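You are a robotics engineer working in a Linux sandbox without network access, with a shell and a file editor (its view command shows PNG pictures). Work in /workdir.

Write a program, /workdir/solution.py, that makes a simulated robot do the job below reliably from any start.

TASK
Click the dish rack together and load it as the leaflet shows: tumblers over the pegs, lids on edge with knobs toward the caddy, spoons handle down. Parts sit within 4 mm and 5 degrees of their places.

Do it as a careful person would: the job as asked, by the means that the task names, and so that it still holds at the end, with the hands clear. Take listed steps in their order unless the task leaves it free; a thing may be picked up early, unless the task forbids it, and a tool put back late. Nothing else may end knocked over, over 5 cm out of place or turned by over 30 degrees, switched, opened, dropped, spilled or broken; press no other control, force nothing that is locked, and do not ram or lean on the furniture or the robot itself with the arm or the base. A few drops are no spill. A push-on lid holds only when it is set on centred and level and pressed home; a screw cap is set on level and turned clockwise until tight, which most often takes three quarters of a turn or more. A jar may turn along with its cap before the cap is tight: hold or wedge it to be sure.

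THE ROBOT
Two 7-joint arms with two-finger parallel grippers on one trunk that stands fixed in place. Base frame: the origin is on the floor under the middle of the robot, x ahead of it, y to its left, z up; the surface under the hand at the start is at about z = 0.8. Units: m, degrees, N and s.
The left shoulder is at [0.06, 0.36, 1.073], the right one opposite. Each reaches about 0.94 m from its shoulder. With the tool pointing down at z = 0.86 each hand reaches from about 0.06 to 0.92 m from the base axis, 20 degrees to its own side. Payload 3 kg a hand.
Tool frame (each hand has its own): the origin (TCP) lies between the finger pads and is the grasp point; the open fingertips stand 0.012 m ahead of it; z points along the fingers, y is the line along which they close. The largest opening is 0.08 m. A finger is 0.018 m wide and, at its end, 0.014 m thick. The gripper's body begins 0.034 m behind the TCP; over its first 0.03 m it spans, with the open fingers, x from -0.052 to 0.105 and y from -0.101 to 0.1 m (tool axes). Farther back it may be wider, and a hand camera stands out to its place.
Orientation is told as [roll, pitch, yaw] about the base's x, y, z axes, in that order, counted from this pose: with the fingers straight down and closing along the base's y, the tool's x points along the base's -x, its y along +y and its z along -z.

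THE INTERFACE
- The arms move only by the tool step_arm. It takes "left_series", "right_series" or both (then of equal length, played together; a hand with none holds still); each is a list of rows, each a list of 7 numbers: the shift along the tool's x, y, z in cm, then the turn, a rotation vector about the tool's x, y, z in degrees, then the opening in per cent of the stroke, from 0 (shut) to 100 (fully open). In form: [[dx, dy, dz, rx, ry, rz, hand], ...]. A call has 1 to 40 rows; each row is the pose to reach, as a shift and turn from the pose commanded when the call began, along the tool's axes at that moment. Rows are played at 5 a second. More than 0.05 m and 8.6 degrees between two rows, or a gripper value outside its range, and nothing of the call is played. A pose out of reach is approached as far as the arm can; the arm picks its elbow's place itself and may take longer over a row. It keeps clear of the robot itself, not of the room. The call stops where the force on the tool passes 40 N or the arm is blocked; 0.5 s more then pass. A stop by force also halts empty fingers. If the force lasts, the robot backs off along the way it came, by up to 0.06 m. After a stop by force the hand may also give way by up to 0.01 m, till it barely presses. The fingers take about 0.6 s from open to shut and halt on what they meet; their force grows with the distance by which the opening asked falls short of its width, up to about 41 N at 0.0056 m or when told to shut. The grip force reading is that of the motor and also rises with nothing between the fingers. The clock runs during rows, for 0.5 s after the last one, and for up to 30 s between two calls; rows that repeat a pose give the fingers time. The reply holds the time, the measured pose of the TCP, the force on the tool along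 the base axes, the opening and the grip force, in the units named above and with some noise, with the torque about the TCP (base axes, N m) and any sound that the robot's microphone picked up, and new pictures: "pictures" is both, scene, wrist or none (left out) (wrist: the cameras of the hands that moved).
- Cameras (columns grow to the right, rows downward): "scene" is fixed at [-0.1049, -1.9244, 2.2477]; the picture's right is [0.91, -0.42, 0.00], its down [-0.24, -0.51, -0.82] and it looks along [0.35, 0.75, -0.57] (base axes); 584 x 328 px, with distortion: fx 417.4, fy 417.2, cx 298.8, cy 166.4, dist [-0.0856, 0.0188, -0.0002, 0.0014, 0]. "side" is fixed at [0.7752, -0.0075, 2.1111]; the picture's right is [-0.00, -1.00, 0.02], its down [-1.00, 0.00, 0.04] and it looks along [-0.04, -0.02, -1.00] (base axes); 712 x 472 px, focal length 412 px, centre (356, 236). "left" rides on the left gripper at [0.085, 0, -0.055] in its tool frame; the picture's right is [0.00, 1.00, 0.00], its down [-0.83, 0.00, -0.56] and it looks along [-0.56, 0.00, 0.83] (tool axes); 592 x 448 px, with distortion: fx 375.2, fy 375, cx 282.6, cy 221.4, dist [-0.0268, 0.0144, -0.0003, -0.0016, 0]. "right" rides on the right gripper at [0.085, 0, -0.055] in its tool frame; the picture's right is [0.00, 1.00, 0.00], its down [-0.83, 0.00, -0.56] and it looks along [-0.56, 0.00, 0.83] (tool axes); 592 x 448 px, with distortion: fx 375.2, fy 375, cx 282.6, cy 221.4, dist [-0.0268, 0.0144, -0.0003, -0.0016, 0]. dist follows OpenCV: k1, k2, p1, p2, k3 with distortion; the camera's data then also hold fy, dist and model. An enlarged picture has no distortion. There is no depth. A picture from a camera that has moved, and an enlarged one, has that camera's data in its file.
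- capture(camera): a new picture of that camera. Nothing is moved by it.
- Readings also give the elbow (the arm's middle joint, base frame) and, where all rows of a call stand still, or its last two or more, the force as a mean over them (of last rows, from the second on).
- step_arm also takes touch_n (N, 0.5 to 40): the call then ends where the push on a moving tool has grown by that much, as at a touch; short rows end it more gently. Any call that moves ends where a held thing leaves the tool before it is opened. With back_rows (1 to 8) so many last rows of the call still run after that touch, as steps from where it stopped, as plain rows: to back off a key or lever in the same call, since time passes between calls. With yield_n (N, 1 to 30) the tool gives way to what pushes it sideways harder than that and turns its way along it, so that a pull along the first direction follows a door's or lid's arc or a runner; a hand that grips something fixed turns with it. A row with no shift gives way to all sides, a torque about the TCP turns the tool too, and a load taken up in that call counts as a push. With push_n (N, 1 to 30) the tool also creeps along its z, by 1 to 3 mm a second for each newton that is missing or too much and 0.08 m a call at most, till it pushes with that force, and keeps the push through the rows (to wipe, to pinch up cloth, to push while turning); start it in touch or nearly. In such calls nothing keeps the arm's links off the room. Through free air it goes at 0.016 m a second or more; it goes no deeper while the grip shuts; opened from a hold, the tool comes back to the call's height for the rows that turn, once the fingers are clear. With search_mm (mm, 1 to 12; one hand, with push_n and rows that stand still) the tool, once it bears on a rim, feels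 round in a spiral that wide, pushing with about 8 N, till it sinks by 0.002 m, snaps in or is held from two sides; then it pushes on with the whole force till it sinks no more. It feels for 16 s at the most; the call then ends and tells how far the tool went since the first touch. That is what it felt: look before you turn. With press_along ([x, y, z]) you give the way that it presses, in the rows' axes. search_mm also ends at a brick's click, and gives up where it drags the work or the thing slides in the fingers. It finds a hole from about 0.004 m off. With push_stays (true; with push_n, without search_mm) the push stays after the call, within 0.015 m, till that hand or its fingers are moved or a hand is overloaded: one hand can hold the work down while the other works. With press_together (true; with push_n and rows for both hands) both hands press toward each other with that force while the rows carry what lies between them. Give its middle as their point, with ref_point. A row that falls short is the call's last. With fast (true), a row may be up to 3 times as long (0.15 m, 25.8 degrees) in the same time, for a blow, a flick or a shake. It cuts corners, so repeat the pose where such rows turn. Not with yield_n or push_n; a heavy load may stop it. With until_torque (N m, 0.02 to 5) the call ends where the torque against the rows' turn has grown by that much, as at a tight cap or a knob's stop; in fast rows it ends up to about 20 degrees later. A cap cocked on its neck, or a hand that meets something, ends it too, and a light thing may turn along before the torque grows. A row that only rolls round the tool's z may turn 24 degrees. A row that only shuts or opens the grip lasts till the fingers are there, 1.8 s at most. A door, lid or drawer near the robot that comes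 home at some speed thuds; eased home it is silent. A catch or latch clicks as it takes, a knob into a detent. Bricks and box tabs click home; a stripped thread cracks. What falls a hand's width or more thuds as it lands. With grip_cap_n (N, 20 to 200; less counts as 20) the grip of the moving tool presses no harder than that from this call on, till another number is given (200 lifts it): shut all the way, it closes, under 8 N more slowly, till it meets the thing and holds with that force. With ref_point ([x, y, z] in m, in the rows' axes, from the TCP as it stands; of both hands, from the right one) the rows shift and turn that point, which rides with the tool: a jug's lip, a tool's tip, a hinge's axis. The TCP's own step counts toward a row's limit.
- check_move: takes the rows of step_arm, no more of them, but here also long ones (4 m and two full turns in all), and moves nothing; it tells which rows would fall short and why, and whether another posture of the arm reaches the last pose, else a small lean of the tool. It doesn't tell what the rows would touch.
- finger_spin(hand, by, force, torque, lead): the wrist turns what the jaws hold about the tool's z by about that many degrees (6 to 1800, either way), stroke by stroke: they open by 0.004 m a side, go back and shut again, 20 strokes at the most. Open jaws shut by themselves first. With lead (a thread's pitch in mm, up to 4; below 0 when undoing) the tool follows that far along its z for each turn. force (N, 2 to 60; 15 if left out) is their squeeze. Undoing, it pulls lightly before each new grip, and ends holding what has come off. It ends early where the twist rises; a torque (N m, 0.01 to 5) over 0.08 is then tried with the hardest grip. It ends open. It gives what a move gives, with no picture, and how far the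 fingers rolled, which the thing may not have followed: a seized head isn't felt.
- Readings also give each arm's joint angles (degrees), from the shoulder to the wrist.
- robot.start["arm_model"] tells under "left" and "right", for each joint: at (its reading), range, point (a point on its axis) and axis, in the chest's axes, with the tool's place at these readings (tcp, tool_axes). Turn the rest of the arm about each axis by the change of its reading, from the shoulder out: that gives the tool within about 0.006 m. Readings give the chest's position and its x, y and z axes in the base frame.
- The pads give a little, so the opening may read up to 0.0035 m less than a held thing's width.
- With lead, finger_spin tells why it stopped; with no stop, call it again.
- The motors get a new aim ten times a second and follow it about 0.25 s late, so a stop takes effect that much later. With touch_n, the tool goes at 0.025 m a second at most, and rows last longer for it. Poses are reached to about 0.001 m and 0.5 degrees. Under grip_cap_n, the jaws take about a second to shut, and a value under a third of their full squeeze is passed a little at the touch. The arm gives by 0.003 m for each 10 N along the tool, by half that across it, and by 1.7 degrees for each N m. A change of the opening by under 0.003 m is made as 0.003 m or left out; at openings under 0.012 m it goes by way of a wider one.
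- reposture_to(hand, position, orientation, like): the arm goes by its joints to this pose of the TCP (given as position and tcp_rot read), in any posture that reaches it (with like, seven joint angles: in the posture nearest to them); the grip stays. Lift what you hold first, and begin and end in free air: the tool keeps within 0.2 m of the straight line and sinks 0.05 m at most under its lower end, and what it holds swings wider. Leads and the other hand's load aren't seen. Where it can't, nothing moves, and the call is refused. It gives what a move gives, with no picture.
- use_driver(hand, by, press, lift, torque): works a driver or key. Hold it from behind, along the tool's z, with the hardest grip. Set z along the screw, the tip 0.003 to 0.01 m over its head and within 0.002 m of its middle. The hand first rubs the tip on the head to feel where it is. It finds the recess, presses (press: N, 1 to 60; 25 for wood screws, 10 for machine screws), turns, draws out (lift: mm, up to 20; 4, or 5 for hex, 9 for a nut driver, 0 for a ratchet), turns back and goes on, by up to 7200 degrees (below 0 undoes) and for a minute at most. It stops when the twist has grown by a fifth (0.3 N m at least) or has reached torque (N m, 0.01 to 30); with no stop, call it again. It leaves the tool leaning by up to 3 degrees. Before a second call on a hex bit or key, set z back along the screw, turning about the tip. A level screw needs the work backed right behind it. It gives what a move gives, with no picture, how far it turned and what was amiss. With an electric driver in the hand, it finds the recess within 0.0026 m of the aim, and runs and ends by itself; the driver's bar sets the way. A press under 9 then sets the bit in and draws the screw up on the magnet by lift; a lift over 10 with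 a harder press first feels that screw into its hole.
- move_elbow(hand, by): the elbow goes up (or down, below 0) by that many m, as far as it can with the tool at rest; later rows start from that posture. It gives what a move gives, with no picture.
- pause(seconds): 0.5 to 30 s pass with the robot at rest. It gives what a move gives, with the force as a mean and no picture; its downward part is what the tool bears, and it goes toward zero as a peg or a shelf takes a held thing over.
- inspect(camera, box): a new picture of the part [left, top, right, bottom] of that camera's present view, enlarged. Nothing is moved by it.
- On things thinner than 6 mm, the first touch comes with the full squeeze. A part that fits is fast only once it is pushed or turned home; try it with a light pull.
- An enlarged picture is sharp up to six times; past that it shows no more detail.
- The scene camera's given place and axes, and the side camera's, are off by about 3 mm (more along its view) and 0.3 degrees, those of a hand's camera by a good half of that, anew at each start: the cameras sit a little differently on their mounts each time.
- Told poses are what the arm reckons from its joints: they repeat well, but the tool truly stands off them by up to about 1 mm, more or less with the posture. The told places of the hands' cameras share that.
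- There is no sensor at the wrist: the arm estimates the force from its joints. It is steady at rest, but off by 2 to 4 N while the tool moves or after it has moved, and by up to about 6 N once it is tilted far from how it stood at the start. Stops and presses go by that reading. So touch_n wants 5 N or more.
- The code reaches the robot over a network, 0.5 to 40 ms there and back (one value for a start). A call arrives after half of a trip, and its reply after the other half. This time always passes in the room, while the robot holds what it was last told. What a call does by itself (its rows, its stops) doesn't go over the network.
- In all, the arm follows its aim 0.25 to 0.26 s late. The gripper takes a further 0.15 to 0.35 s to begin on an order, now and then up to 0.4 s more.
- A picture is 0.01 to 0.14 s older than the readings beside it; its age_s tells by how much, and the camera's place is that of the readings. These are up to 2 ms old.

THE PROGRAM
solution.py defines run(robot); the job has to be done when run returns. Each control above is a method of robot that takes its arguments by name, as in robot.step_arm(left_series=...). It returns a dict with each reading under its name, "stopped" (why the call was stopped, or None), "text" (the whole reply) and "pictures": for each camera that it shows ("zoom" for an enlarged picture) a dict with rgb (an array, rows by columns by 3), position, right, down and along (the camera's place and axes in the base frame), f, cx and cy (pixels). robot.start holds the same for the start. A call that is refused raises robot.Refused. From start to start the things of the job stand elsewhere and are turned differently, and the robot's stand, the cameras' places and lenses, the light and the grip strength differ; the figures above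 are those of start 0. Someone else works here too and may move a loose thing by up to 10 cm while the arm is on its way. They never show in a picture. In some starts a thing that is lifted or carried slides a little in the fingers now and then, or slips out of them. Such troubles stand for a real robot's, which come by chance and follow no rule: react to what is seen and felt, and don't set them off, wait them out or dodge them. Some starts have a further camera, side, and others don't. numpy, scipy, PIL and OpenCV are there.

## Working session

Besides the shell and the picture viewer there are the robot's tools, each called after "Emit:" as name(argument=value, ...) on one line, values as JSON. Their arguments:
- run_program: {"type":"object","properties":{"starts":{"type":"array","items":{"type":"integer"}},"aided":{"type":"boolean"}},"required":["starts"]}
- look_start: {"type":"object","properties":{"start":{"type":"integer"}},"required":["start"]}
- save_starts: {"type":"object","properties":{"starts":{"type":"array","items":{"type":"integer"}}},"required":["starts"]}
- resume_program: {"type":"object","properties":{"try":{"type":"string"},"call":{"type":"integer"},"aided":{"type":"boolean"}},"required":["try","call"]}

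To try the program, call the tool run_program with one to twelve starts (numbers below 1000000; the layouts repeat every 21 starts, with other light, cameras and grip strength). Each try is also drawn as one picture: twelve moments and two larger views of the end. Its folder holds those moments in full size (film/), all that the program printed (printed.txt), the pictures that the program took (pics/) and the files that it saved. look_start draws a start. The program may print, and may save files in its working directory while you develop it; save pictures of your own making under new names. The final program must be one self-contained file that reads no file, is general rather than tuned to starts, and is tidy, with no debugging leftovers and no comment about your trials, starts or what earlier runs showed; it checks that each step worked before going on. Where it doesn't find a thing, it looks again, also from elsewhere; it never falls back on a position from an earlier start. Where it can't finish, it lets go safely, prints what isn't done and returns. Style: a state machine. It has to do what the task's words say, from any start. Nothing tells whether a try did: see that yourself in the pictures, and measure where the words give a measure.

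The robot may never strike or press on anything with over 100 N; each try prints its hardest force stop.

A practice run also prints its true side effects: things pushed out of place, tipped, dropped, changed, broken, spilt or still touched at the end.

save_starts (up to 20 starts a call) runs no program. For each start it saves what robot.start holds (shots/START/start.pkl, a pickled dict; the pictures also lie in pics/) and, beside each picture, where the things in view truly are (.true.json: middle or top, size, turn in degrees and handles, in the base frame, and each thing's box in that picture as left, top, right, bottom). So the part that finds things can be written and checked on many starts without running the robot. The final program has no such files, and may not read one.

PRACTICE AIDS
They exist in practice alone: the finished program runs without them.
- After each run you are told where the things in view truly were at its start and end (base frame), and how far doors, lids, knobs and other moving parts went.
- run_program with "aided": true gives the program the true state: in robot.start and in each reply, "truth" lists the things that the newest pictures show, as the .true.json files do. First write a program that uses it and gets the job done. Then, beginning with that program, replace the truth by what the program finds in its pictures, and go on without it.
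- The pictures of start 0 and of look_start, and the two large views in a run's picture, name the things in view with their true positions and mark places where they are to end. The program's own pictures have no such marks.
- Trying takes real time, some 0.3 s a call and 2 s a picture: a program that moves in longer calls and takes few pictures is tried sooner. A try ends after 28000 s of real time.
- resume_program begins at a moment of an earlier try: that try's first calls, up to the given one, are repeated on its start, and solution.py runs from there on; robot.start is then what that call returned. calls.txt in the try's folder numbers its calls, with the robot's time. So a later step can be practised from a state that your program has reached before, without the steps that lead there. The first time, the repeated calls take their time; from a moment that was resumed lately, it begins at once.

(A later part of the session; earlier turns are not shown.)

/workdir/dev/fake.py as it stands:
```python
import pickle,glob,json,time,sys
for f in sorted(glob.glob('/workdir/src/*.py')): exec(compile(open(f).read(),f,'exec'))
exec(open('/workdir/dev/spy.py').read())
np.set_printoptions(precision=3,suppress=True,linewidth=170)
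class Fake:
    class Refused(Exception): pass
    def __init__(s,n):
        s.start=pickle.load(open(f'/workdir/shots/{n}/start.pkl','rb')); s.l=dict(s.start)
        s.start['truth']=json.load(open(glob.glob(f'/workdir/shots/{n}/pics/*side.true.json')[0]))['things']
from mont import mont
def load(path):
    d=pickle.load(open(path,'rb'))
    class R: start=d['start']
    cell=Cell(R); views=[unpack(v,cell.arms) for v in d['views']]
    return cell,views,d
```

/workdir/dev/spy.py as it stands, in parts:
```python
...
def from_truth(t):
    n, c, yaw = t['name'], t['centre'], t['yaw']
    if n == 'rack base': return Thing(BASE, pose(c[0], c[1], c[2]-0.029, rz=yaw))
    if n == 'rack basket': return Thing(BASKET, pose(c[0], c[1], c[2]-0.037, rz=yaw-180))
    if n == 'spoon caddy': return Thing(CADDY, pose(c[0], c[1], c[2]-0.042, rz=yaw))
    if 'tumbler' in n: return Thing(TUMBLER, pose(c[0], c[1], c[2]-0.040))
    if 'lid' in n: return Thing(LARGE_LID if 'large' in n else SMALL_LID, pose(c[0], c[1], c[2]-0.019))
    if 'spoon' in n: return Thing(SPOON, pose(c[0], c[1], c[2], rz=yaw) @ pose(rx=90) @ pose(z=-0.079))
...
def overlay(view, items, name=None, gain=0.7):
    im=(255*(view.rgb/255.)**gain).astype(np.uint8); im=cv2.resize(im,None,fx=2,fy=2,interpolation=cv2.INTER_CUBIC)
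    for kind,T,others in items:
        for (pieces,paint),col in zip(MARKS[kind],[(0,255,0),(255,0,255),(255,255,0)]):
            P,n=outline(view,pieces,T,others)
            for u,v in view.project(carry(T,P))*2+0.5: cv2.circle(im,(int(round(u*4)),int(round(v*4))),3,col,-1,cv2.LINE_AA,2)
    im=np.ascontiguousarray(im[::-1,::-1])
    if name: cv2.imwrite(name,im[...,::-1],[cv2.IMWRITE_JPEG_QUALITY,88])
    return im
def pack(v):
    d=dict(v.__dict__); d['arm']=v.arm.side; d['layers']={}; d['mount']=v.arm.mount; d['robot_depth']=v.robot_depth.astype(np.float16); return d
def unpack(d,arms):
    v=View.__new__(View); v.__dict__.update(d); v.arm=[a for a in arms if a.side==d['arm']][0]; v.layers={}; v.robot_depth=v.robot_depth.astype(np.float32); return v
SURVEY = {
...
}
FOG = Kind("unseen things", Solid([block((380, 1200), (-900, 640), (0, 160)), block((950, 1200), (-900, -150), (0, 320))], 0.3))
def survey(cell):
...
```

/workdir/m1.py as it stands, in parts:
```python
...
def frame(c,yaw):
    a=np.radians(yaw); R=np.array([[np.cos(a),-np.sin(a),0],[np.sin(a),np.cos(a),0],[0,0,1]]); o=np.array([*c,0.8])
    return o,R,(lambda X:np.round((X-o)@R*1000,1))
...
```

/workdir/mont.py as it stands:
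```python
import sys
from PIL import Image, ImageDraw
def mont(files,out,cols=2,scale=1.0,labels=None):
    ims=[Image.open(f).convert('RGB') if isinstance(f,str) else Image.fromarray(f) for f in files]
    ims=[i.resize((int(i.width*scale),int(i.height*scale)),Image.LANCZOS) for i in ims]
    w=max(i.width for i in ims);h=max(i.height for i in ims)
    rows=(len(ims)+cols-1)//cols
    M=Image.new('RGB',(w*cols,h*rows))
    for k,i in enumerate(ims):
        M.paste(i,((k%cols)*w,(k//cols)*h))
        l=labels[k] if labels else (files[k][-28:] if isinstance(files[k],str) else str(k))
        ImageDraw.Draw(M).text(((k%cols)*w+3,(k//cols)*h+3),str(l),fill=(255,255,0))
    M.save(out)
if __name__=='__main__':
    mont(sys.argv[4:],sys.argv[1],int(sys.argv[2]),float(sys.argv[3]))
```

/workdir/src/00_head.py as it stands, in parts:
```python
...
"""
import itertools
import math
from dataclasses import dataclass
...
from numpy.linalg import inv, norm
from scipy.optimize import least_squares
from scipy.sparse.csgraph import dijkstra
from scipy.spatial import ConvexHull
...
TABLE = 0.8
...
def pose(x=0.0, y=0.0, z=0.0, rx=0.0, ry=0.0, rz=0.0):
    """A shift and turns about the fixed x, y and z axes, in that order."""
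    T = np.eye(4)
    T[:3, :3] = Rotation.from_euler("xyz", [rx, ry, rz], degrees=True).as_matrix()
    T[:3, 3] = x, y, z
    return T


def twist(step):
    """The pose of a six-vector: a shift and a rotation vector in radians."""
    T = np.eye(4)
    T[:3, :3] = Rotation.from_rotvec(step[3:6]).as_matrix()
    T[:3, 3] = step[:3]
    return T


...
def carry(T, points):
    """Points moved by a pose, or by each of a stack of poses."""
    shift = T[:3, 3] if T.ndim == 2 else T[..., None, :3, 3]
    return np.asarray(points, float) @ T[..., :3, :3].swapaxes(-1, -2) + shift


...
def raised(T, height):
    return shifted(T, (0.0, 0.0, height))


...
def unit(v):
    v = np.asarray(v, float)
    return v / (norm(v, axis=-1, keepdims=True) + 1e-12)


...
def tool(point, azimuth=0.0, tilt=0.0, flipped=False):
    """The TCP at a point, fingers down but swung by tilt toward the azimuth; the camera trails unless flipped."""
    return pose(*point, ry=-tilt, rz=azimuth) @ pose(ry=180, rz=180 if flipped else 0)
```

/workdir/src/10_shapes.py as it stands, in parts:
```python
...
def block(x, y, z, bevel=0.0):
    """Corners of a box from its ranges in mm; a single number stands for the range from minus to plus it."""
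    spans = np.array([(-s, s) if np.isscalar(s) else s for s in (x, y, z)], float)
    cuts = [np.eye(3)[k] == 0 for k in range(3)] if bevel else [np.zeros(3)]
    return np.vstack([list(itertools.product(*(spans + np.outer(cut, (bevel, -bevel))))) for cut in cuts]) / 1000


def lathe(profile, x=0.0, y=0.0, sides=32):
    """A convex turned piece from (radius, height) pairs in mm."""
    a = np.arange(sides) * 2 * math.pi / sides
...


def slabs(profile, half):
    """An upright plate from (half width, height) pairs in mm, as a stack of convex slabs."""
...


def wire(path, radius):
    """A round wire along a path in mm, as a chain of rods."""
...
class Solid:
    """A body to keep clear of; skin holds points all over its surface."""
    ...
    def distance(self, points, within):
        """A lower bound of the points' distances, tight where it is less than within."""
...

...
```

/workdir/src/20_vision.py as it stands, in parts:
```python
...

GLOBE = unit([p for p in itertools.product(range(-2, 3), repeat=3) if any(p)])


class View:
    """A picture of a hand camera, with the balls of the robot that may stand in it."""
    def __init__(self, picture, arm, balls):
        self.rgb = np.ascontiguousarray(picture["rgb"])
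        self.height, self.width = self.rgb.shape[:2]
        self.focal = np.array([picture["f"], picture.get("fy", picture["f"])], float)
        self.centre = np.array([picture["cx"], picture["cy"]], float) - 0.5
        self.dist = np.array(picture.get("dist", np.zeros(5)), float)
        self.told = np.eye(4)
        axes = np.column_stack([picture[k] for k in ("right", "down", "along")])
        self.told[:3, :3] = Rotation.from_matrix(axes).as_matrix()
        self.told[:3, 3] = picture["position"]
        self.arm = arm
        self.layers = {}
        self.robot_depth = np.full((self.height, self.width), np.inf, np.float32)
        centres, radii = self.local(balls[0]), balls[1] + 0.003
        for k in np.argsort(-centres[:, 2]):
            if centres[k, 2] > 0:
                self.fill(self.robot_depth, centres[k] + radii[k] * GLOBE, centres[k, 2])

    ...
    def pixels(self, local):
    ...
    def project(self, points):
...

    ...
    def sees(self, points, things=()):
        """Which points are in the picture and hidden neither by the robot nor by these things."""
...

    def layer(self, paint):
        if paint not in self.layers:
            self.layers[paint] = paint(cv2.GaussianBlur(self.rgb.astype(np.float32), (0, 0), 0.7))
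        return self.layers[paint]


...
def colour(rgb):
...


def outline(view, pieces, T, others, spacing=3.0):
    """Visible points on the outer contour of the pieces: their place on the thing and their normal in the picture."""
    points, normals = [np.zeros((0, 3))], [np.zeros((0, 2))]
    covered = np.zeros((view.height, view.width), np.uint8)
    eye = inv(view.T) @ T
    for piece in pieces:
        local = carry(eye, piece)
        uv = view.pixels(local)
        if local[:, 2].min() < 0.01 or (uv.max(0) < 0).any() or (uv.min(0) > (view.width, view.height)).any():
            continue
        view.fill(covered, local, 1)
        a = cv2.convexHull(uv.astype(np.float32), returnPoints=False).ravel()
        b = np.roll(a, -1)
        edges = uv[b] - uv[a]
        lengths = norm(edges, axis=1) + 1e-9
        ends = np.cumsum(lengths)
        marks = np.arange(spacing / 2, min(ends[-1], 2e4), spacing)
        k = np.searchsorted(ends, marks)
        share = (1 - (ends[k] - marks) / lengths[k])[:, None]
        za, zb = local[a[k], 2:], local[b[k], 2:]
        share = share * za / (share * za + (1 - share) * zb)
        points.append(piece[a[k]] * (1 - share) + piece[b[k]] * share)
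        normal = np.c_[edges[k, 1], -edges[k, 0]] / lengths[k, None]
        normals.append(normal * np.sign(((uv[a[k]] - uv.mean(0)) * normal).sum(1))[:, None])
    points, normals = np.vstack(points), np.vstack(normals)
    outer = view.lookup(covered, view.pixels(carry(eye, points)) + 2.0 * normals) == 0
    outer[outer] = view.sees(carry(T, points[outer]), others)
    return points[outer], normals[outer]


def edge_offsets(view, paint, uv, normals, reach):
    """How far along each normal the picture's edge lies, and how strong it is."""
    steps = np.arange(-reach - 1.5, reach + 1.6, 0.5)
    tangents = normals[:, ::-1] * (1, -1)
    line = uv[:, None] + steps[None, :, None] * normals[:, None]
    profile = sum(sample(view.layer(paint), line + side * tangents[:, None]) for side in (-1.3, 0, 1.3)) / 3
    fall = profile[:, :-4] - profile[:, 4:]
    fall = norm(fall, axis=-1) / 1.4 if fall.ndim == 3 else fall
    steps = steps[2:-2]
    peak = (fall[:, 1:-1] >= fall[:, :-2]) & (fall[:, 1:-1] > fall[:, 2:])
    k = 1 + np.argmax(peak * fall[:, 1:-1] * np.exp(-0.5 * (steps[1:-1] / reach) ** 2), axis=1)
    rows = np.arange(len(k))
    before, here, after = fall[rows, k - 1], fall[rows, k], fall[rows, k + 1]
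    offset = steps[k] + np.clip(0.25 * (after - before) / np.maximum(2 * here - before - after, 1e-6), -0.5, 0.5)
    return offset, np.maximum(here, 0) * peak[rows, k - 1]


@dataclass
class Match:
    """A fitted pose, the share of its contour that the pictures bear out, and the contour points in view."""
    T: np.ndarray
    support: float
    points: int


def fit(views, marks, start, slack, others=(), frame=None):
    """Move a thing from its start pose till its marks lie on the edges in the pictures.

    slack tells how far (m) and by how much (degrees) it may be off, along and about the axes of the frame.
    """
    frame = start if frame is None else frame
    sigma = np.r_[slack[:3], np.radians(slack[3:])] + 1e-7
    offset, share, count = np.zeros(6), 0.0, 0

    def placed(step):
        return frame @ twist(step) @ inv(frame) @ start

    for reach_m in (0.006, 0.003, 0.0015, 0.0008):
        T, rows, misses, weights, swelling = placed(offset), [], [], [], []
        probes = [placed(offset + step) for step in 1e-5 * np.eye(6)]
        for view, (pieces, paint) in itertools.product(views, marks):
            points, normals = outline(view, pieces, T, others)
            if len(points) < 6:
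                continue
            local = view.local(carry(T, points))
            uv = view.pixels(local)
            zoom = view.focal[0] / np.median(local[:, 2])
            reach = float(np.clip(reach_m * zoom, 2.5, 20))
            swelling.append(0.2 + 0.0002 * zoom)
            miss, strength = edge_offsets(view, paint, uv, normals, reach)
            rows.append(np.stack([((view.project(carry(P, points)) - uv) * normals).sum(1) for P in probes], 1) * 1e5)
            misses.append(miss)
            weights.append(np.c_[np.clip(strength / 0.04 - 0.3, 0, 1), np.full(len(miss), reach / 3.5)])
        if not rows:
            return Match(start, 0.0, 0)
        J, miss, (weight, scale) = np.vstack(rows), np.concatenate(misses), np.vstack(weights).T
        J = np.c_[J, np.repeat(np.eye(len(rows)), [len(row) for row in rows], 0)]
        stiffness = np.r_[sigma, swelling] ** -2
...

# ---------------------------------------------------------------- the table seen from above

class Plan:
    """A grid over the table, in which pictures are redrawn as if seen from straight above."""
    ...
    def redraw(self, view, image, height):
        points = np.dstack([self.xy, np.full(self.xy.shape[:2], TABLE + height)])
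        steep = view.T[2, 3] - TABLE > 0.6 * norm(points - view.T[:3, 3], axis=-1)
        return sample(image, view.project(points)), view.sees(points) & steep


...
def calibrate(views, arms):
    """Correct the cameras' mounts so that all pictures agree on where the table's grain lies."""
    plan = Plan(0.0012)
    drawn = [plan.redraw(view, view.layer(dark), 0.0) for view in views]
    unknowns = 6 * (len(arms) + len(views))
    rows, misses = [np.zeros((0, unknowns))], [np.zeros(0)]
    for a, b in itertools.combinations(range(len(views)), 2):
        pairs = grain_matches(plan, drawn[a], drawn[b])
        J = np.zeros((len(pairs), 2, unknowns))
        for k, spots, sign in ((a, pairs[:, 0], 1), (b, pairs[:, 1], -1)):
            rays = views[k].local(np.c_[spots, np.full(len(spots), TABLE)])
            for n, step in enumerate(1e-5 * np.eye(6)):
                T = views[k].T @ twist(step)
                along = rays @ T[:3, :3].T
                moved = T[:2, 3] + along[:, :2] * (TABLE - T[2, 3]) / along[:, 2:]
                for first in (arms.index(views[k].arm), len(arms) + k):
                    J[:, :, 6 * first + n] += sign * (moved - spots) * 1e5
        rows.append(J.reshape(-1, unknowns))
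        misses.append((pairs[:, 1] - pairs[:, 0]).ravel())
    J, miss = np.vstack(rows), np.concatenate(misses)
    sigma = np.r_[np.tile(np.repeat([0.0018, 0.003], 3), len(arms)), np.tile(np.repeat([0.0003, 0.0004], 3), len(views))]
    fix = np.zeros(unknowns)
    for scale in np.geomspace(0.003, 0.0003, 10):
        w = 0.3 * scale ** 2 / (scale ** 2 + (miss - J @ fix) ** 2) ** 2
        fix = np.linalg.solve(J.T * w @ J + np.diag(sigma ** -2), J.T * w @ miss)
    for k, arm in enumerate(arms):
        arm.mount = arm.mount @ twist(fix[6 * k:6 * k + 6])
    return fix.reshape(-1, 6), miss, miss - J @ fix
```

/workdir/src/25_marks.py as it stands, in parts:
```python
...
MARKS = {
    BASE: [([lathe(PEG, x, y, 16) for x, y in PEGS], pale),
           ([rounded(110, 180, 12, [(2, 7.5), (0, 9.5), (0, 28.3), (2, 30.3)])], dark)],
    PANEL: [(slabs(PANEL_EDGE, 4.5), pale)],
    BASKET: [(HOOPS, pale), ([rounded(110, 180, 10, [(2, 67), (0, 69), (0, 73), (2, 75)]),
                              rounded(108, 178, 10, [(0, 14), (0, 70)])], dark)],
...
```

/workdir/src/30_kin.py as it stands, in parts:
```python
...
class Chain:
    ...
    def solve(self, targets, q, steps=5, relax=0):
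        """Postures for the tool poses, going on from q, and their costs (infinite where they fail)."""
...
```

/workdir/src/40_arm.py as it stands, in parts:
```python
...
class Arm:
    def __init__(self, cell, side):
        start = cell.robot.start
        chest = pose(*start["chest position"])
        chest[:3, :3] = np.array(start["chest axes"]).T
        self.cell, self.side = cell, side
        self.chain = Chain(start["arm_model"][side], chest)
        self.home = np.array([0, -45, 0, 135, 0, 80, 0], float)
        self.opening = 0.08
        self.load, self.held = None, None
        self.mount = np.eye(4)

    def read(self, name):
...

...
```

View /workdir/v/a.png

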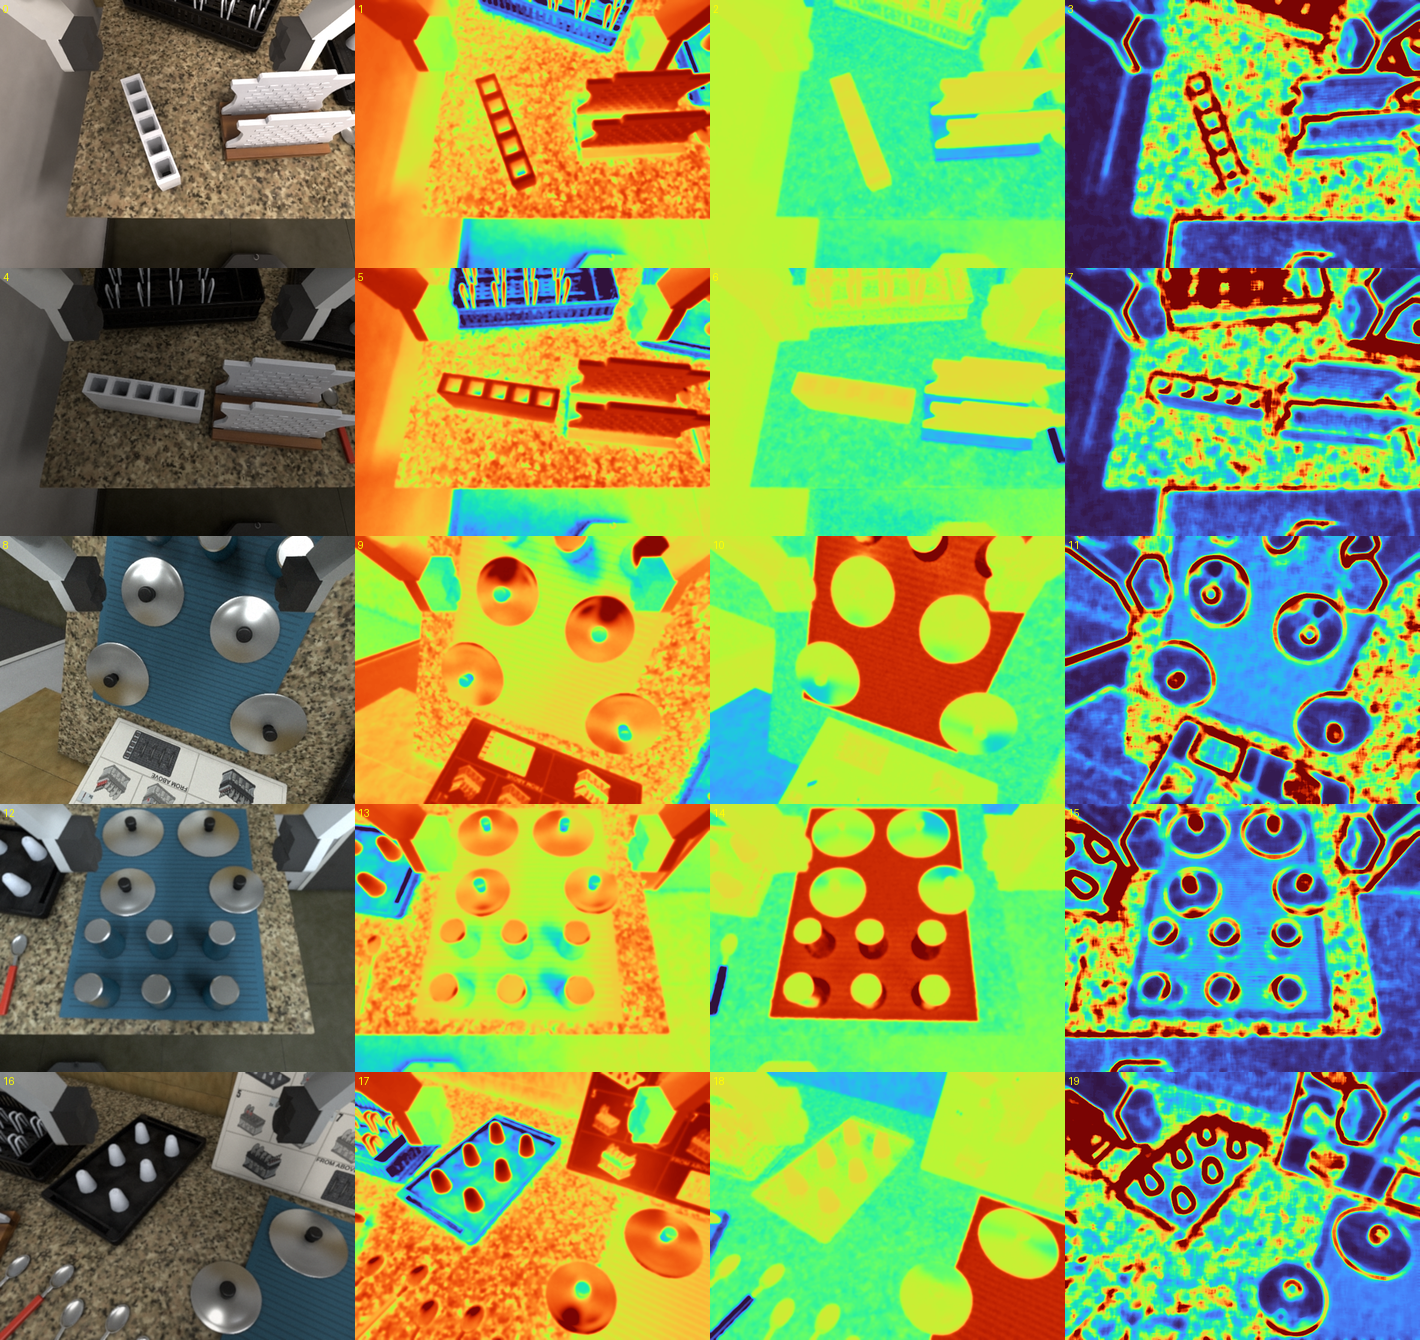

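```bash
cd /workdir && cp -r src src_v1 && python - <<'EOF'
p='src/20_vision.py'; s=open(p).read()
a=s.index('    def layer(self, paint):'); b=s.index('def outline(')
s=s[:a]+'''    def layer(self, mix):
        """The picture, smoothed a little, as a mix of its colours or, with no mix, in colour."""
        rgb = cv2.GaussianBlur(self.rgb.astype(np.float32) / 255, (0, 0), 0.7)
        return rgb if mix is None else rgb @ np.array(mix, np.float32)

    def tones(self):
        """Lightness, blueness and redness of each pixel against the bare table, as log ratios."""
        log = np.log(cv2.GaussianBlur(self.rgb.astype(np.float32), (0, 0), 1.0) + 6)
        return log @ np.array([(1 / 3, -1, 1), (1 / 3, 0, -1), (1 / 3, 1, 0)], np.float32) - self.arm.table_tone


def sample(image, uv):
    uv = uv.astype(np.float32)
    return cv2.remap(image, uv[..., 0], uv[..., 1], cv2.INTER_LINEAR, borderMode=cv2.BORDER_REPLICATE)


'''+s[b:]
s=s.replace("        self.layers = {}\n","")
s=s.replace("def edge_offsets(view, paint, uv, normals, reach):","def edge_offsets(image, uv, normals, reach):").replace("sample(view.layer(paint), line","sample(image, line")
a=s.index('@dataclass\nclass Match'); b=s.index('# ---------------------------------------------------------------- the table seen')
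s=s[:a]+'''@dataclass
class Guess:
    """A pose that may be off by slack (m and degrees) along and about the axes of a frame."""
    kind: Kind
    T: np.ndarray
    slack: tuple
    frame: np.ndarray = None

    def __post_init__(self):
        if self.frame is None:
            self.frame = pose(*carry(self.T, self.kind.solid.middle))

    def move(self, step):
        return self.frame @ twist(step) @ inv(self.frame)


@dataclass
class Match:
    """A fitted pose, the share of its contour that the pictures bear out, and the contour points in view."""
    T: np.ndarray
    support: float
    points: int


def fit(views, guesses, others=(), exact=None):
    """Move things from their guessed poses till their marks lie on the edges in the pictures.

    Every view but the exact one may be a little off as a whole, the more so if it is the other arm's.
    """
    movers = guesses + [Guess(None, None, (0,) * 6 if view is exact else VIEW_SLACK if exact is None or
                              view.arm is exact.arm else OTHER_ARM_SLACK, guesses[0].frame) for view in views]
    sigma = np.concatenate([np.r_[mover.slack[:3], np.radians(mover.slack[3:])] for mover in movers]) + 1e-7
    offset = np.zeros((len(movers), 6))
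    layer = functools.cache(View.layer)
    for reach_m in (0.006, 0.003, 0.0015, 0.0008):
        moves = [np.array([mover.move(now + step) for step in 1e-5 * np.eye(7, 6, -1)])
                 for mover, now in zip(movers, offset)]
        things = [Thing(guess.kind, move[0] @ guess.T) for guess, move in zip(guesses, moves)]
        rows, facts, swelling = [], [], []
        for (g, thing), (v, view) in itertools.product(enumerate(things), enumerate(views, len(guesses))):
            screens = [*others, *(other for other in things if other is not thing)]
            T = moves[v][0] @ thing.T
            for pieces, stuff in thing.kind.marks:
                points, normals = outline(view, pieces, T, screens)
                if len(points) < 6:
                    continue
                local = view.local(carry(T, points))
                uv, zoom = view.pixels(local), view.focal[0] / np.median(local[:, 2])
                reach = float(np.clip(reach_m * zoom, 2.5, 20))
                miss, strength = edge_offsets(layer(view, stuff.edge), uv, normals, reach)
                row = np.zeros((len(miss), len(movers), 6))
                for k, probes in ((g, moves[v][0] @ moves[g][1:] @ guesses[g].T), (v, moves[v][1:] @ thing.T)):
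                    row[:, k] = ((view.project(carry(probes, points)) - uv) * normals).sum(2).T * 1e5
                rows.append(row.reshape(len(miss), -1))
                weight = np.clip(strength / 0.04 - 0.3, 0, 1)
                facts.append(np.broadcast_arrays(miss, weight, reach / 3.5, g))
                swelling.append(0.2 + 0.0002 * zoom)
        if not rows:
            return [Match(guess.T, 0.0, 0) for guess in guesses]
        miss, weight, scale, owner = np.hstack(facts)
        J = np.c_[np.vstack(rows), np.repeat(np.eye(len(rows)), [len(row) for row in rows], 0)]
        stiffness = np.r_[sigma, swelling] ** -2
        pull = stiffness * np.r_[offset.ravel(), np.zeros(len(rows))]
        step = np.zeros(J.shape[1])
        for _ in range(8):
            w = 0.1 * weight / (scale ** 2 + (miss - J @ step) ** 2)
            step = np.linalg.solve(J.T * w @ J + np.diag(stiffness), J.T * w @ miss - pull)
        offset = offset + step[:offset.size].reshape(-1, 6)
    borne = weight * (np.abs(miss - J @ step) < 1.4 * scale)
    return [Match(guess.move(offset[g]) @ guess.T, borne[owner == g].sum() / max((owner == g).sum(), 1),
                  int((owner == g).sum())) for g, guess in enumerate(guesses)]


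'''+s[b:]
s=s.replace('''GLOBE = unit([p for p in itertools.product(range(-2, 3), repeat=3) if any(p)])
''','''GLOBE = unit([p for p in itertools.product(range(-2, 3), repeat=3) if any(p)])
VIEW_SLACK = (0.0004, 0.0004, 0.0004, 0.06, 0.06, 0.06)
OTHER_ARM_SLACK = (0.0015, 0.0015, 0.001, 0.2, 0.2, 0.2)
''')
s=s.replace("view.layer(dark), 0.0)","view.layer(BLACK.edge), 0.0)")
s=s.replace('''
    return fix.reshape(-1, 6), miss, miss - J @ fix''','')
s=s.replace('''        return sample(image, view.project(points)), view.sees(points) & steep
''','''        return sample(image, view.project(points)), view.sees(points) & steep
''')
s+='''

def balance(views, arms):
    """Take each camera's colour of the bare table, which is the commonest warm tone on it."""
    plan = Plan(0.008, (0.44, -0.65), (0.95, 0.48))
    for arm in arms:
        drawn = [plan.redraw(view, view.tones(), 0.0) for view in views if view.arm is arm]
        tones = np.vstack([tone[seen] for tone, seen in drawn])
        warm = np.abs(tones[:, 1] - np.percentile(tones[:, 1], 22)) < 0.12
        arm.table_tone = arm.table_tone + np.median(tones[warm], 0)


# ---------------------------------------------------------------- finding things

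LEVEL = 0.008


@functools.cache
def probes(kind, rest):
    """For each mark of a thing that lies in one of its rests: points just inside it and points around it."""
    rng, found = np.random.default_rng(0), []
    for pieces, stuff in kind.marks:
        solid = Solid([carry(kind.rests[rest].T, piece) for piece in pieces], 1.0)
        points = rng.uniform(solid.low - 0.012, solid.high + 0.012, (12000, 3))
        points[:, 2] = np.round(np.clip(points[:, 2], 0, 0.2) / LEVEL) * LEVEL
        gap = solid.distance(points, 0.02)
        found.append((stuff, points[(gap < -0.001) & (gap > -0.008)][:60], points[(gap > 0.005) & (gap < 0.011)][:60]))
    return found


class Scan:
    """Pictures of a part of the table, searched for things by the stuff that they are made of."""

    def __init__(self, views, low=(0.38, -0.85), high=(1.12, 0.62)):
        self.views = views
        self.plan = Plan(0.005, np.subtract(low, 0.2), np.add(high, 0.2))
        self.tones = [view.tones() for view in views]
        self.levels, self.shares = {}, {}

    def share(self, stuff, level):
        """How much the points at one height look like the stuff: on average, and in the view that shows it least."""
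        if level not in self.levels:
            drawn = [self.plan.redraw(view, tones, level * LEVEL) for view, tones in zip(self.views, self.tones)]
            self.levels[level] = [(np.flatnonzero(seen), tones[seen]) for tones, seen in drawn]
        if (stuff, level) not in self.shares:
            shape = self.plan.xy.shape[:2]
            total, count, least = np.zeros((3, shape[0] * shape[1]), np.float32) + np.float32([[0], [0.1], [1]])
            for cells, tones in self.levels[level]:
                like = stuff.likeness(tones)
                total[cells] += like
                count[cells] += 1
                least[cells] = np.minimum(least[cells], like)
            self.shares[stuff, level] = (total / count).reshape(shape), least.reshape(shape)
        return self.shares[stuff, level]

    def candidates(self, kind, rest, floor=0.0):
        """Poses of a thing that rests at a height over the table, the likeliest first."""
        rows, columns = np.subtract(self.plan.xy.shape[:2], 80)
        best, turns = np.full((2, rows, columns), -1, np.float32)
        for yaw in kind.rests[rest].yaws:
            score = np.zeros((rows, columns), np.float32)
            for stuff, inside, outside in probes(kind, rest):
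                for which, points, sign in ((0, inside, 1), (1, outside, -1)):
                    cells = np.round(carry(pose(z=floor, rz=yaw), points) / (self.plan.grain, self.plan.grain, LEVEL))
                    part = np.zeros_like(score)
                    for i, j, level in np.clip(cells, -40, 40).astype(int) + (40, 40, 0):
                        part += self.share(stuff, level)[which][i:i + rows, j:j + columns]
                    score += part * (sign / len(points) / len(kind.marks))
            turns[score > best] = yaw
            best = np.maximum(best, score)
        peaks = np.argwhere((best == cv2.dilate(best, np.ones((7, 7)))) & (best > 0.12))
        return sorted(((float(best[i, j]), pose(*self.plan.xy[i + 40, j + 40], TABLE + floor, rz=turns[i, j])
                        @ kind.rests[rest].T) for i, j in peaks), key=lambda pair: -pair[0])
'''
open(p,'w').write(s)
p='src/00_head.py'; s=open(p).read()
s=s.replace("import itertools\n","import functools\nimport itertools\n").replace("from scipy.optimize import least_squares\n","")
open(p,'w').write(s)
p='src/40_arm.py'; s=open(p).read()
s=s.replace("        self.mount = np.eye(4)\n","        self.mount, self.table_tone = np.eye(4), np.zeros(3, np.float32)\n")
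open(p,'w').write(s)
EOF
rm src/25_marks.py
cat > src/15_parts.py <<'EOF'


# ---------------------------------------------------------------- the parts

@dataclass(frozen=True)
class Stuff:
    """A material: its ranges of the three tones, and the mix of red, green and blue that falls across its edge."""
    ranges: tuple
    edge: tuple = None

    def likeness(self, tones):
        low, high = np.array(self.ranges, np.float32).T
        return np.clip(0.5 + np.minimum(tones - low, high - tones) / (0.35, 0.14, 0.14), 0, 1).min(-1)


PALE = Stuff(((-0.2, 9), (0.18, 0.75), (-9, 0.3)), (0, 0, 1))
BLACK = Stuff(((-9, -0.65), (0.1, 0.8), (-9, 0.3)), (-0.33, -0.33, -0.33))
STEEL = Stuff(((-0.55, 9), (0.15, 0.75), (-9, 0.3)))
RED = Stuff(((-9, 9), (-9, 0), (0.55, 9)), (1, -1, 0))
WOOD = Stuff(((-9, 9), (-9, -0.2), (0.1, 0.55)), (2, 0, -2))
BLUE = Stuff(((-9, 9), (0.75, 9), (-9, 0)), (-1, 0, 1))


@dataclass
class Grip:
    """A tool pose in the thing's frame, the width it closes on, the opening to come with, and a handicap."""
    T: np.ndarray
    width: float
    opening: float
    cost: float = 0.0


@dataclass
class Rest:
    """A way to lie on the table: the pose over a point of it, and the turns under which to look for that."""
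    T: np.ndarray
    yaws: tuple


@dataclass(eq=False)
class Kind:
    """A type of thing. Marks are its visible pieces by stuff; turned about its z by any of twins it is the same."""
    name: str
    solid: Solid
    marks: list
    rests: list
    grips: list = ()
    twins: tuple = (0, 180)


@dataclass(eq=False)
class Thing:
    kind: Kind
    T: np.ndarray

    @property
    def middle(self):
        return carry(self.T, self.kind.solid.middle)

    def hides(self, eye, points):
        T = inv(self.T)
        return self.kind.solid.hides(carry(T, eye), carry(T, points))


def pinches(point, azimuth, tilts, width, opening, cost=0.0, rise=0.0):
    """Grips at a point in mm that close across the azimuth and lean along it, with the camera on either side."""
    return [Grip(raised(tool(np.array(point) / 1000, azimuth, tilt, flipped), rise * abs(math.sin(math.radians(tilt)))),
                 width / 1000, opening / 1000, cost + (tilt / 50) ** 2) for tilt in tilts for flipped in (False, True)]


def tray(x, y, floor, top, side, end):
    return [block(x, y, floor)] + [block(sorted((s * x, s * (x - side))), y, (floor[1], top)) for s in (-1, 1)] \
        + [block(x, sorted((s * y, s * (y - end))), (floor[1], top)) for s in (-1, 1)]


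def rounded(x, y, radius, profile):
    """A box with rounded corners from (inset, height) pairs in mm."""
    return np.vstack([lathe([(radius - inset, z) for inset, z in profile], sx * (x - radius), sy * (y - radius), 16)
                      for sx in (-1, 1) for sy in (-1, 1)])


def lid(name, radius):
    def shape(sides):
        dome = [(radius - 2, 0), (radius, 2), (radius, 3.8), (0.85 * radius, 6), (0.7 * radius, 8),
                (0.4 * radius, 11.6), (10, 13.5)]
        return [lathe(profile, sides=sides) for profile in (dome, [(10.7, 13.5), (8.6, 17.4)], [(8.6, 17.4), (8.6, 22)],
                                                            [(8.6, 21), (13.1, 24.7), (13.1, 36.2), (10, 38)])]

    grips = [Grip(tool((0, 0, 0.032), 0, tilt), 0.026, 0.046, (tilt / 60) ** 2) for tilt in (25, 30, 35, 40, 45)]
    return Kind(name, Solid(shape(16)), [(shape(48), STEEL), (shape(32)[1:], BLACK)], [Rest(pose(), (0,))], grips, ROUND)


ROUND = tuple(range(0, 360, 15))
HALF_TURN, FULL_TURN = tuple(range(0, 180, 3)), tuple(range(0, 360, 4))
PEGS = [(x, y) for x in (48, -48) for y in (100, 0, -100)]
PEG = [(19.2, 14), (12.3, 53.6), (8.3, 58.8)]
PANEL_EDGE = [(80, -18), (80, 0), (100, 0), (100, 12), (96, 18), (88, 31), (85, 39), (84, 46), (84, 64), (85, 71),
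              (88, 79), (96, 92), (100, 98), (100, 110), (60, 110), (60, 121), (57, 124)]
LID_SLOTS = (146, 76, 6, -64)
HOOP = [(24, 19), (27.5, 60.5), (29.5, 64.4), (33.3, 67.1), (43.5, 67.1), (47.4, 64.2), (48.9, 60.6), (54.1, 19)]
HOOPS = [rod for y in LID_SLOTS for side in (-1, 1) for foot, flare in ((8.2, 0), (-6, -7.5))
         for rod in wire([(side * x, y + foot + flare * (z - 19) / 48, z) for x, z in HOOP], 2.4)]
CUP = [(28.8, 0), (22, 78), (20, 80)]
BOWL = carry(pose(0, 0.002, 0.1355, rx=90), lathe([(22.5, -0.5), (22.5, 1), (12, 5)]) * (15.5 / 22.5, 1, 1))
SHEET = np.array([(x, y, z) for x, z in ((0, 0), (0.12, 0.3), (0.2, 0)) for y in (-0.21, 0.21)]) - (0.05, 0, 0)
SWINGS = (-30, -15, 0, 15, 30)

BASE = Kind("base", Solid(tray(110, 180, (0, 14), 30, 5, 21) + [lathe(PEG, x, y, 8) for x, y in PEGS], 0.025),
            [([lathe(PEG, x, y, 16) for x, y in PEGS], PALE),
             ([rounded(110, 180, 12, [(2, 7.5), (0, 9.5), (0, 28.3), (2, 30.3)])], BLACK)],
            [Rest(pose(), HALF_TURN)], pinches((107.5, 0, 28), 90, SWINGS, 5, 24, rise=0.009))
PANEL = Kind("panel", Solid([block(80, 5, (-18, 0)), block(100, 5, (0, 110)), block(60, 5, (110, 124))], 0.02),
             [(slabs(PANEL_EDGE, 4.5), PALE)], [Rest(pose(z=0.024), HALF_TURN)], pinches((0, 0, 114), 0, SWINGS, 10, 34))
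HOLDER = Kind("panel holder", Solid([block(90, 55, (0, 21))]), [([block(90, 55, (0, 21))], WOOD)],
              [Rest(pose(), HALF_TURN)])
BASKET = Kind("basket", Solid(tray(110, 180, (0, 19), 75, 7, 6) + [block(105, (-135, -131), (19, 66))]
                              + [block(sorted((s * 22, s * 56)), (y - 16, y + 11), (19, 70))
                                 for s in (-1, 1) for y in LID_SLOTS], 0.025),
              [(HOOPS, PALE), ([rounded(110, 180, 10, [(2, 67), (0, 69), (0, 73), (2, 75)]),
                                rounded(108, 178, 10, [(0, 14), (0, 70)])], BLACK)],
              [Rest(pose(), HALF_TURN), Rest(pose(rz=180), HALF_TURN)],
              [grip for side in (-1, 1) for grip in pinches((side * 107, 0, 60), 90, SWINGS, 5, 30)], (0,))
TUMBLER = Kind("tumbler", Solid([lathe(CUP, sides=16)]),
               [([lathe(CUP)], STEEL), ([lathe([(22.2, 76.5), (22.1, 77.7), (19.5, 80)])], STEEL)],
               [Rest(pose(), (0,))], pinches((0, 0, 67), 0, (0, 12, 24, 36), 46, 74), ROUND)
LARGE_LID, SMALL_LID = lid("large lid", 75), lid("small lid", 60)
CADDY = Kind("caddy", Solid([block(102.5, sorted((s * 13, s * 18.5)), (0, 85)) for s in (-1, 1)]
                            + [block((max(x - 7, -102.5), min(x + 7, 102.5)), 13, (0, 85))
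                               for x in range(-100, 101, 40)], 0.015),
             [([block(102.5, 18.5, (0, 85))], PALE)], [Rest(pose(), HALF_TURN)],
             pinches((20, 0, 82), 90, (-10, 0, 10), 14, 22, cost=0.3)
             + pinches((0, 0, 74), 0, (-45, *SWINGS, 45), 37, 62))
SPOON = Kind("spoon", Solid([block(6.5, 5, (0, 92)), block(3, 2, (92, 113)), block(15.5, 4, (113, 158), 3)], 0.01),
             [([block(6.4, 4.7, (0, 92), 1.9)], RED), ([BOWL], STEEL)], [Rest(pose(0, 0.079, 0.005, rx=90), FULL_TURN)],
             [Grip(pose(0, 0.009, 0.088, rx=90) @ pose(rz=turn), 0.012, 0.03) for turn in (-90, 90)], (0,))
MAT = Kind("mat", Solid([block(260, 190, (0, 4))]), [([block(260, 190, (-4, 4))], BLUE)], [Rest(pose(), (-6, -3, 0, 3, 6))])
LEAFLET = Kind("leaflet", Solid([SHEET]), [([SHEET], PALE)], [Rest(pose(), (-8, -4, 0, 4, 8))])
EOF
cat > dev/t9.py <<'EOF'
exec(open('dev/fake.py').read())
for s in map(int,sys.argv[1:]):
    cell,views,d=load(f'sv/{s}.pkl'); t=time.time(); balance(views,cell.arms); calibrate(views,cell.arms); scan=Scan(views); tr=[from_truth(x) for x in d['truth']]
    print('start',s,cell.arms[0].table_tone,cell.arms[1].table_tone,'%.1f'%(time.time()-t))
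    for kind,n in ((MAT,1),(LEAFLET,1),(BASE,1),(BASKET,1),(CADDY,1),(HOLDER,1),(PANEL,2),(LARGE_LID,2),(SMALL_LID,2),(TUMBLER,6),(SPOON,5)):
        t=time.time(); c=scan.candidates(kind,0); out=[]
        for sc,T in c[:n+2]:
            e=min([norm(x.middle[:2]-carry(T,kind.solid.middle)[:2]) for x in tr if x.kind is kind],default=None)
            out.append(f'{sc:.2f}@'+(f'{e*1000:.0f}' if e is not None and e<0.03 else f'({T[0,3]:.2f},{T[1,3]:.2f})'))
        print(' ',kind.name,'%.1fs'%(time.time()-t),*out)
EOF
python - <<'EOF'
p='/workdir/dev/spy.py'; s=open(p).read()
s=s.replace("zip(MARKS[kind],","zip(kind.marks,").replace("d['layers']={}; ","d['tone']=v.arm.table_tone; ").replace(" v.layers={};","")
s=s.replace('''block((950, 1200), (-900, -150), (0, 320))], 0.3))''','''block((950, 1200), (-900, -150), (0, 320))], 0.3), [], [])''')
open(p,'w').write(s)
EOF
python dev/t9.py 4 5
```

```text
start 4 [ 4.516 -0.44   0.168] [ 4.351 -0.419  0.131] 2.4
  mat 0.3s 0.45@(0.64,-0.58) 0.41@(0.66,-0.58) 0.41@(0.54,-0.58)
  leaflet 3.2s 0.33@(0.63,-0.42) 0.33@(0.55,0.06) 0.32@(0.54,0.08)
  base 0.4s 0.61@1 0.48@(0.73,-0.07) 0.42@(0.69,-0.22)
  basket 1.9s 0.45@11 0.39@29 0.37@(0.87,0.31)
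  caddy 0.1s 0.62@7 0.59@(0.57,0.41) 0.52@(0.60,0.15)
  panel holder 0.1s 0.42@(0.55,0.13) 0.41@(0.60,0.16) 0.40@(0.60,0.13)
  panel 0.3s 0.92@(0.53,0.15) 0.90@(0.60,0.16) 0.81@(0.53,0.10) 0.56@(0.57,0.16)
  large lid 0.6s 0.64@(0.70,-0.49) 0.47@(0.71,-0.68) 0.46@3 0.44@(0.69,-0.03)
  small lid 0.5s 0.55@2 0.45@(0.69,-0.14) 0.43@(0.69,-0.03) 0.41@5Traceback (most recent call last):
  File "/workdir/dev/t9.py", line 6, in <module>
    t=time.time(); c=scan.candidates(kind,0); out=[]
                     ~~~~~~~~~~~~~~~^^^^^^^^
  File "/workdir/src/20_vision.py", line 334, in candidates
    score += part * (sign / len(points) / len(kind.marks))
                     ~~~~~^~~~~~~~~~~~~
ZeroDivisionError: division by zero
```

```bash
cd /workdir && cat > dev/t8.py <<'EOF'
exec(open('dev/fake.py').read())
cell,views,d=load(f'sv/4.pkl'); balance(views,cell.arms); scan=Scan(views); ims=[]
for lev in (0,3,9,17):
  for which in (0,1):
    f=lambda st:scan.share(st,lev)[which]
    im=np.dstack([np.maximum.reduce([f(STEEL),f(RED),f(WOOD)*.6]),np.maximum.reduce([f(PALE),f(BLACK)*.6,f(WOOD)*.3]),np.maximum(f(BLUE),f(PALE))])
    ims.append((im[::-1,::-1][30:-35,30:-30]*255).astype(np.uint8).copy())
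mont(ims,'v/a.png',4,1.25)
EOF
python dev/t8.py
```

```text
(no output)
```

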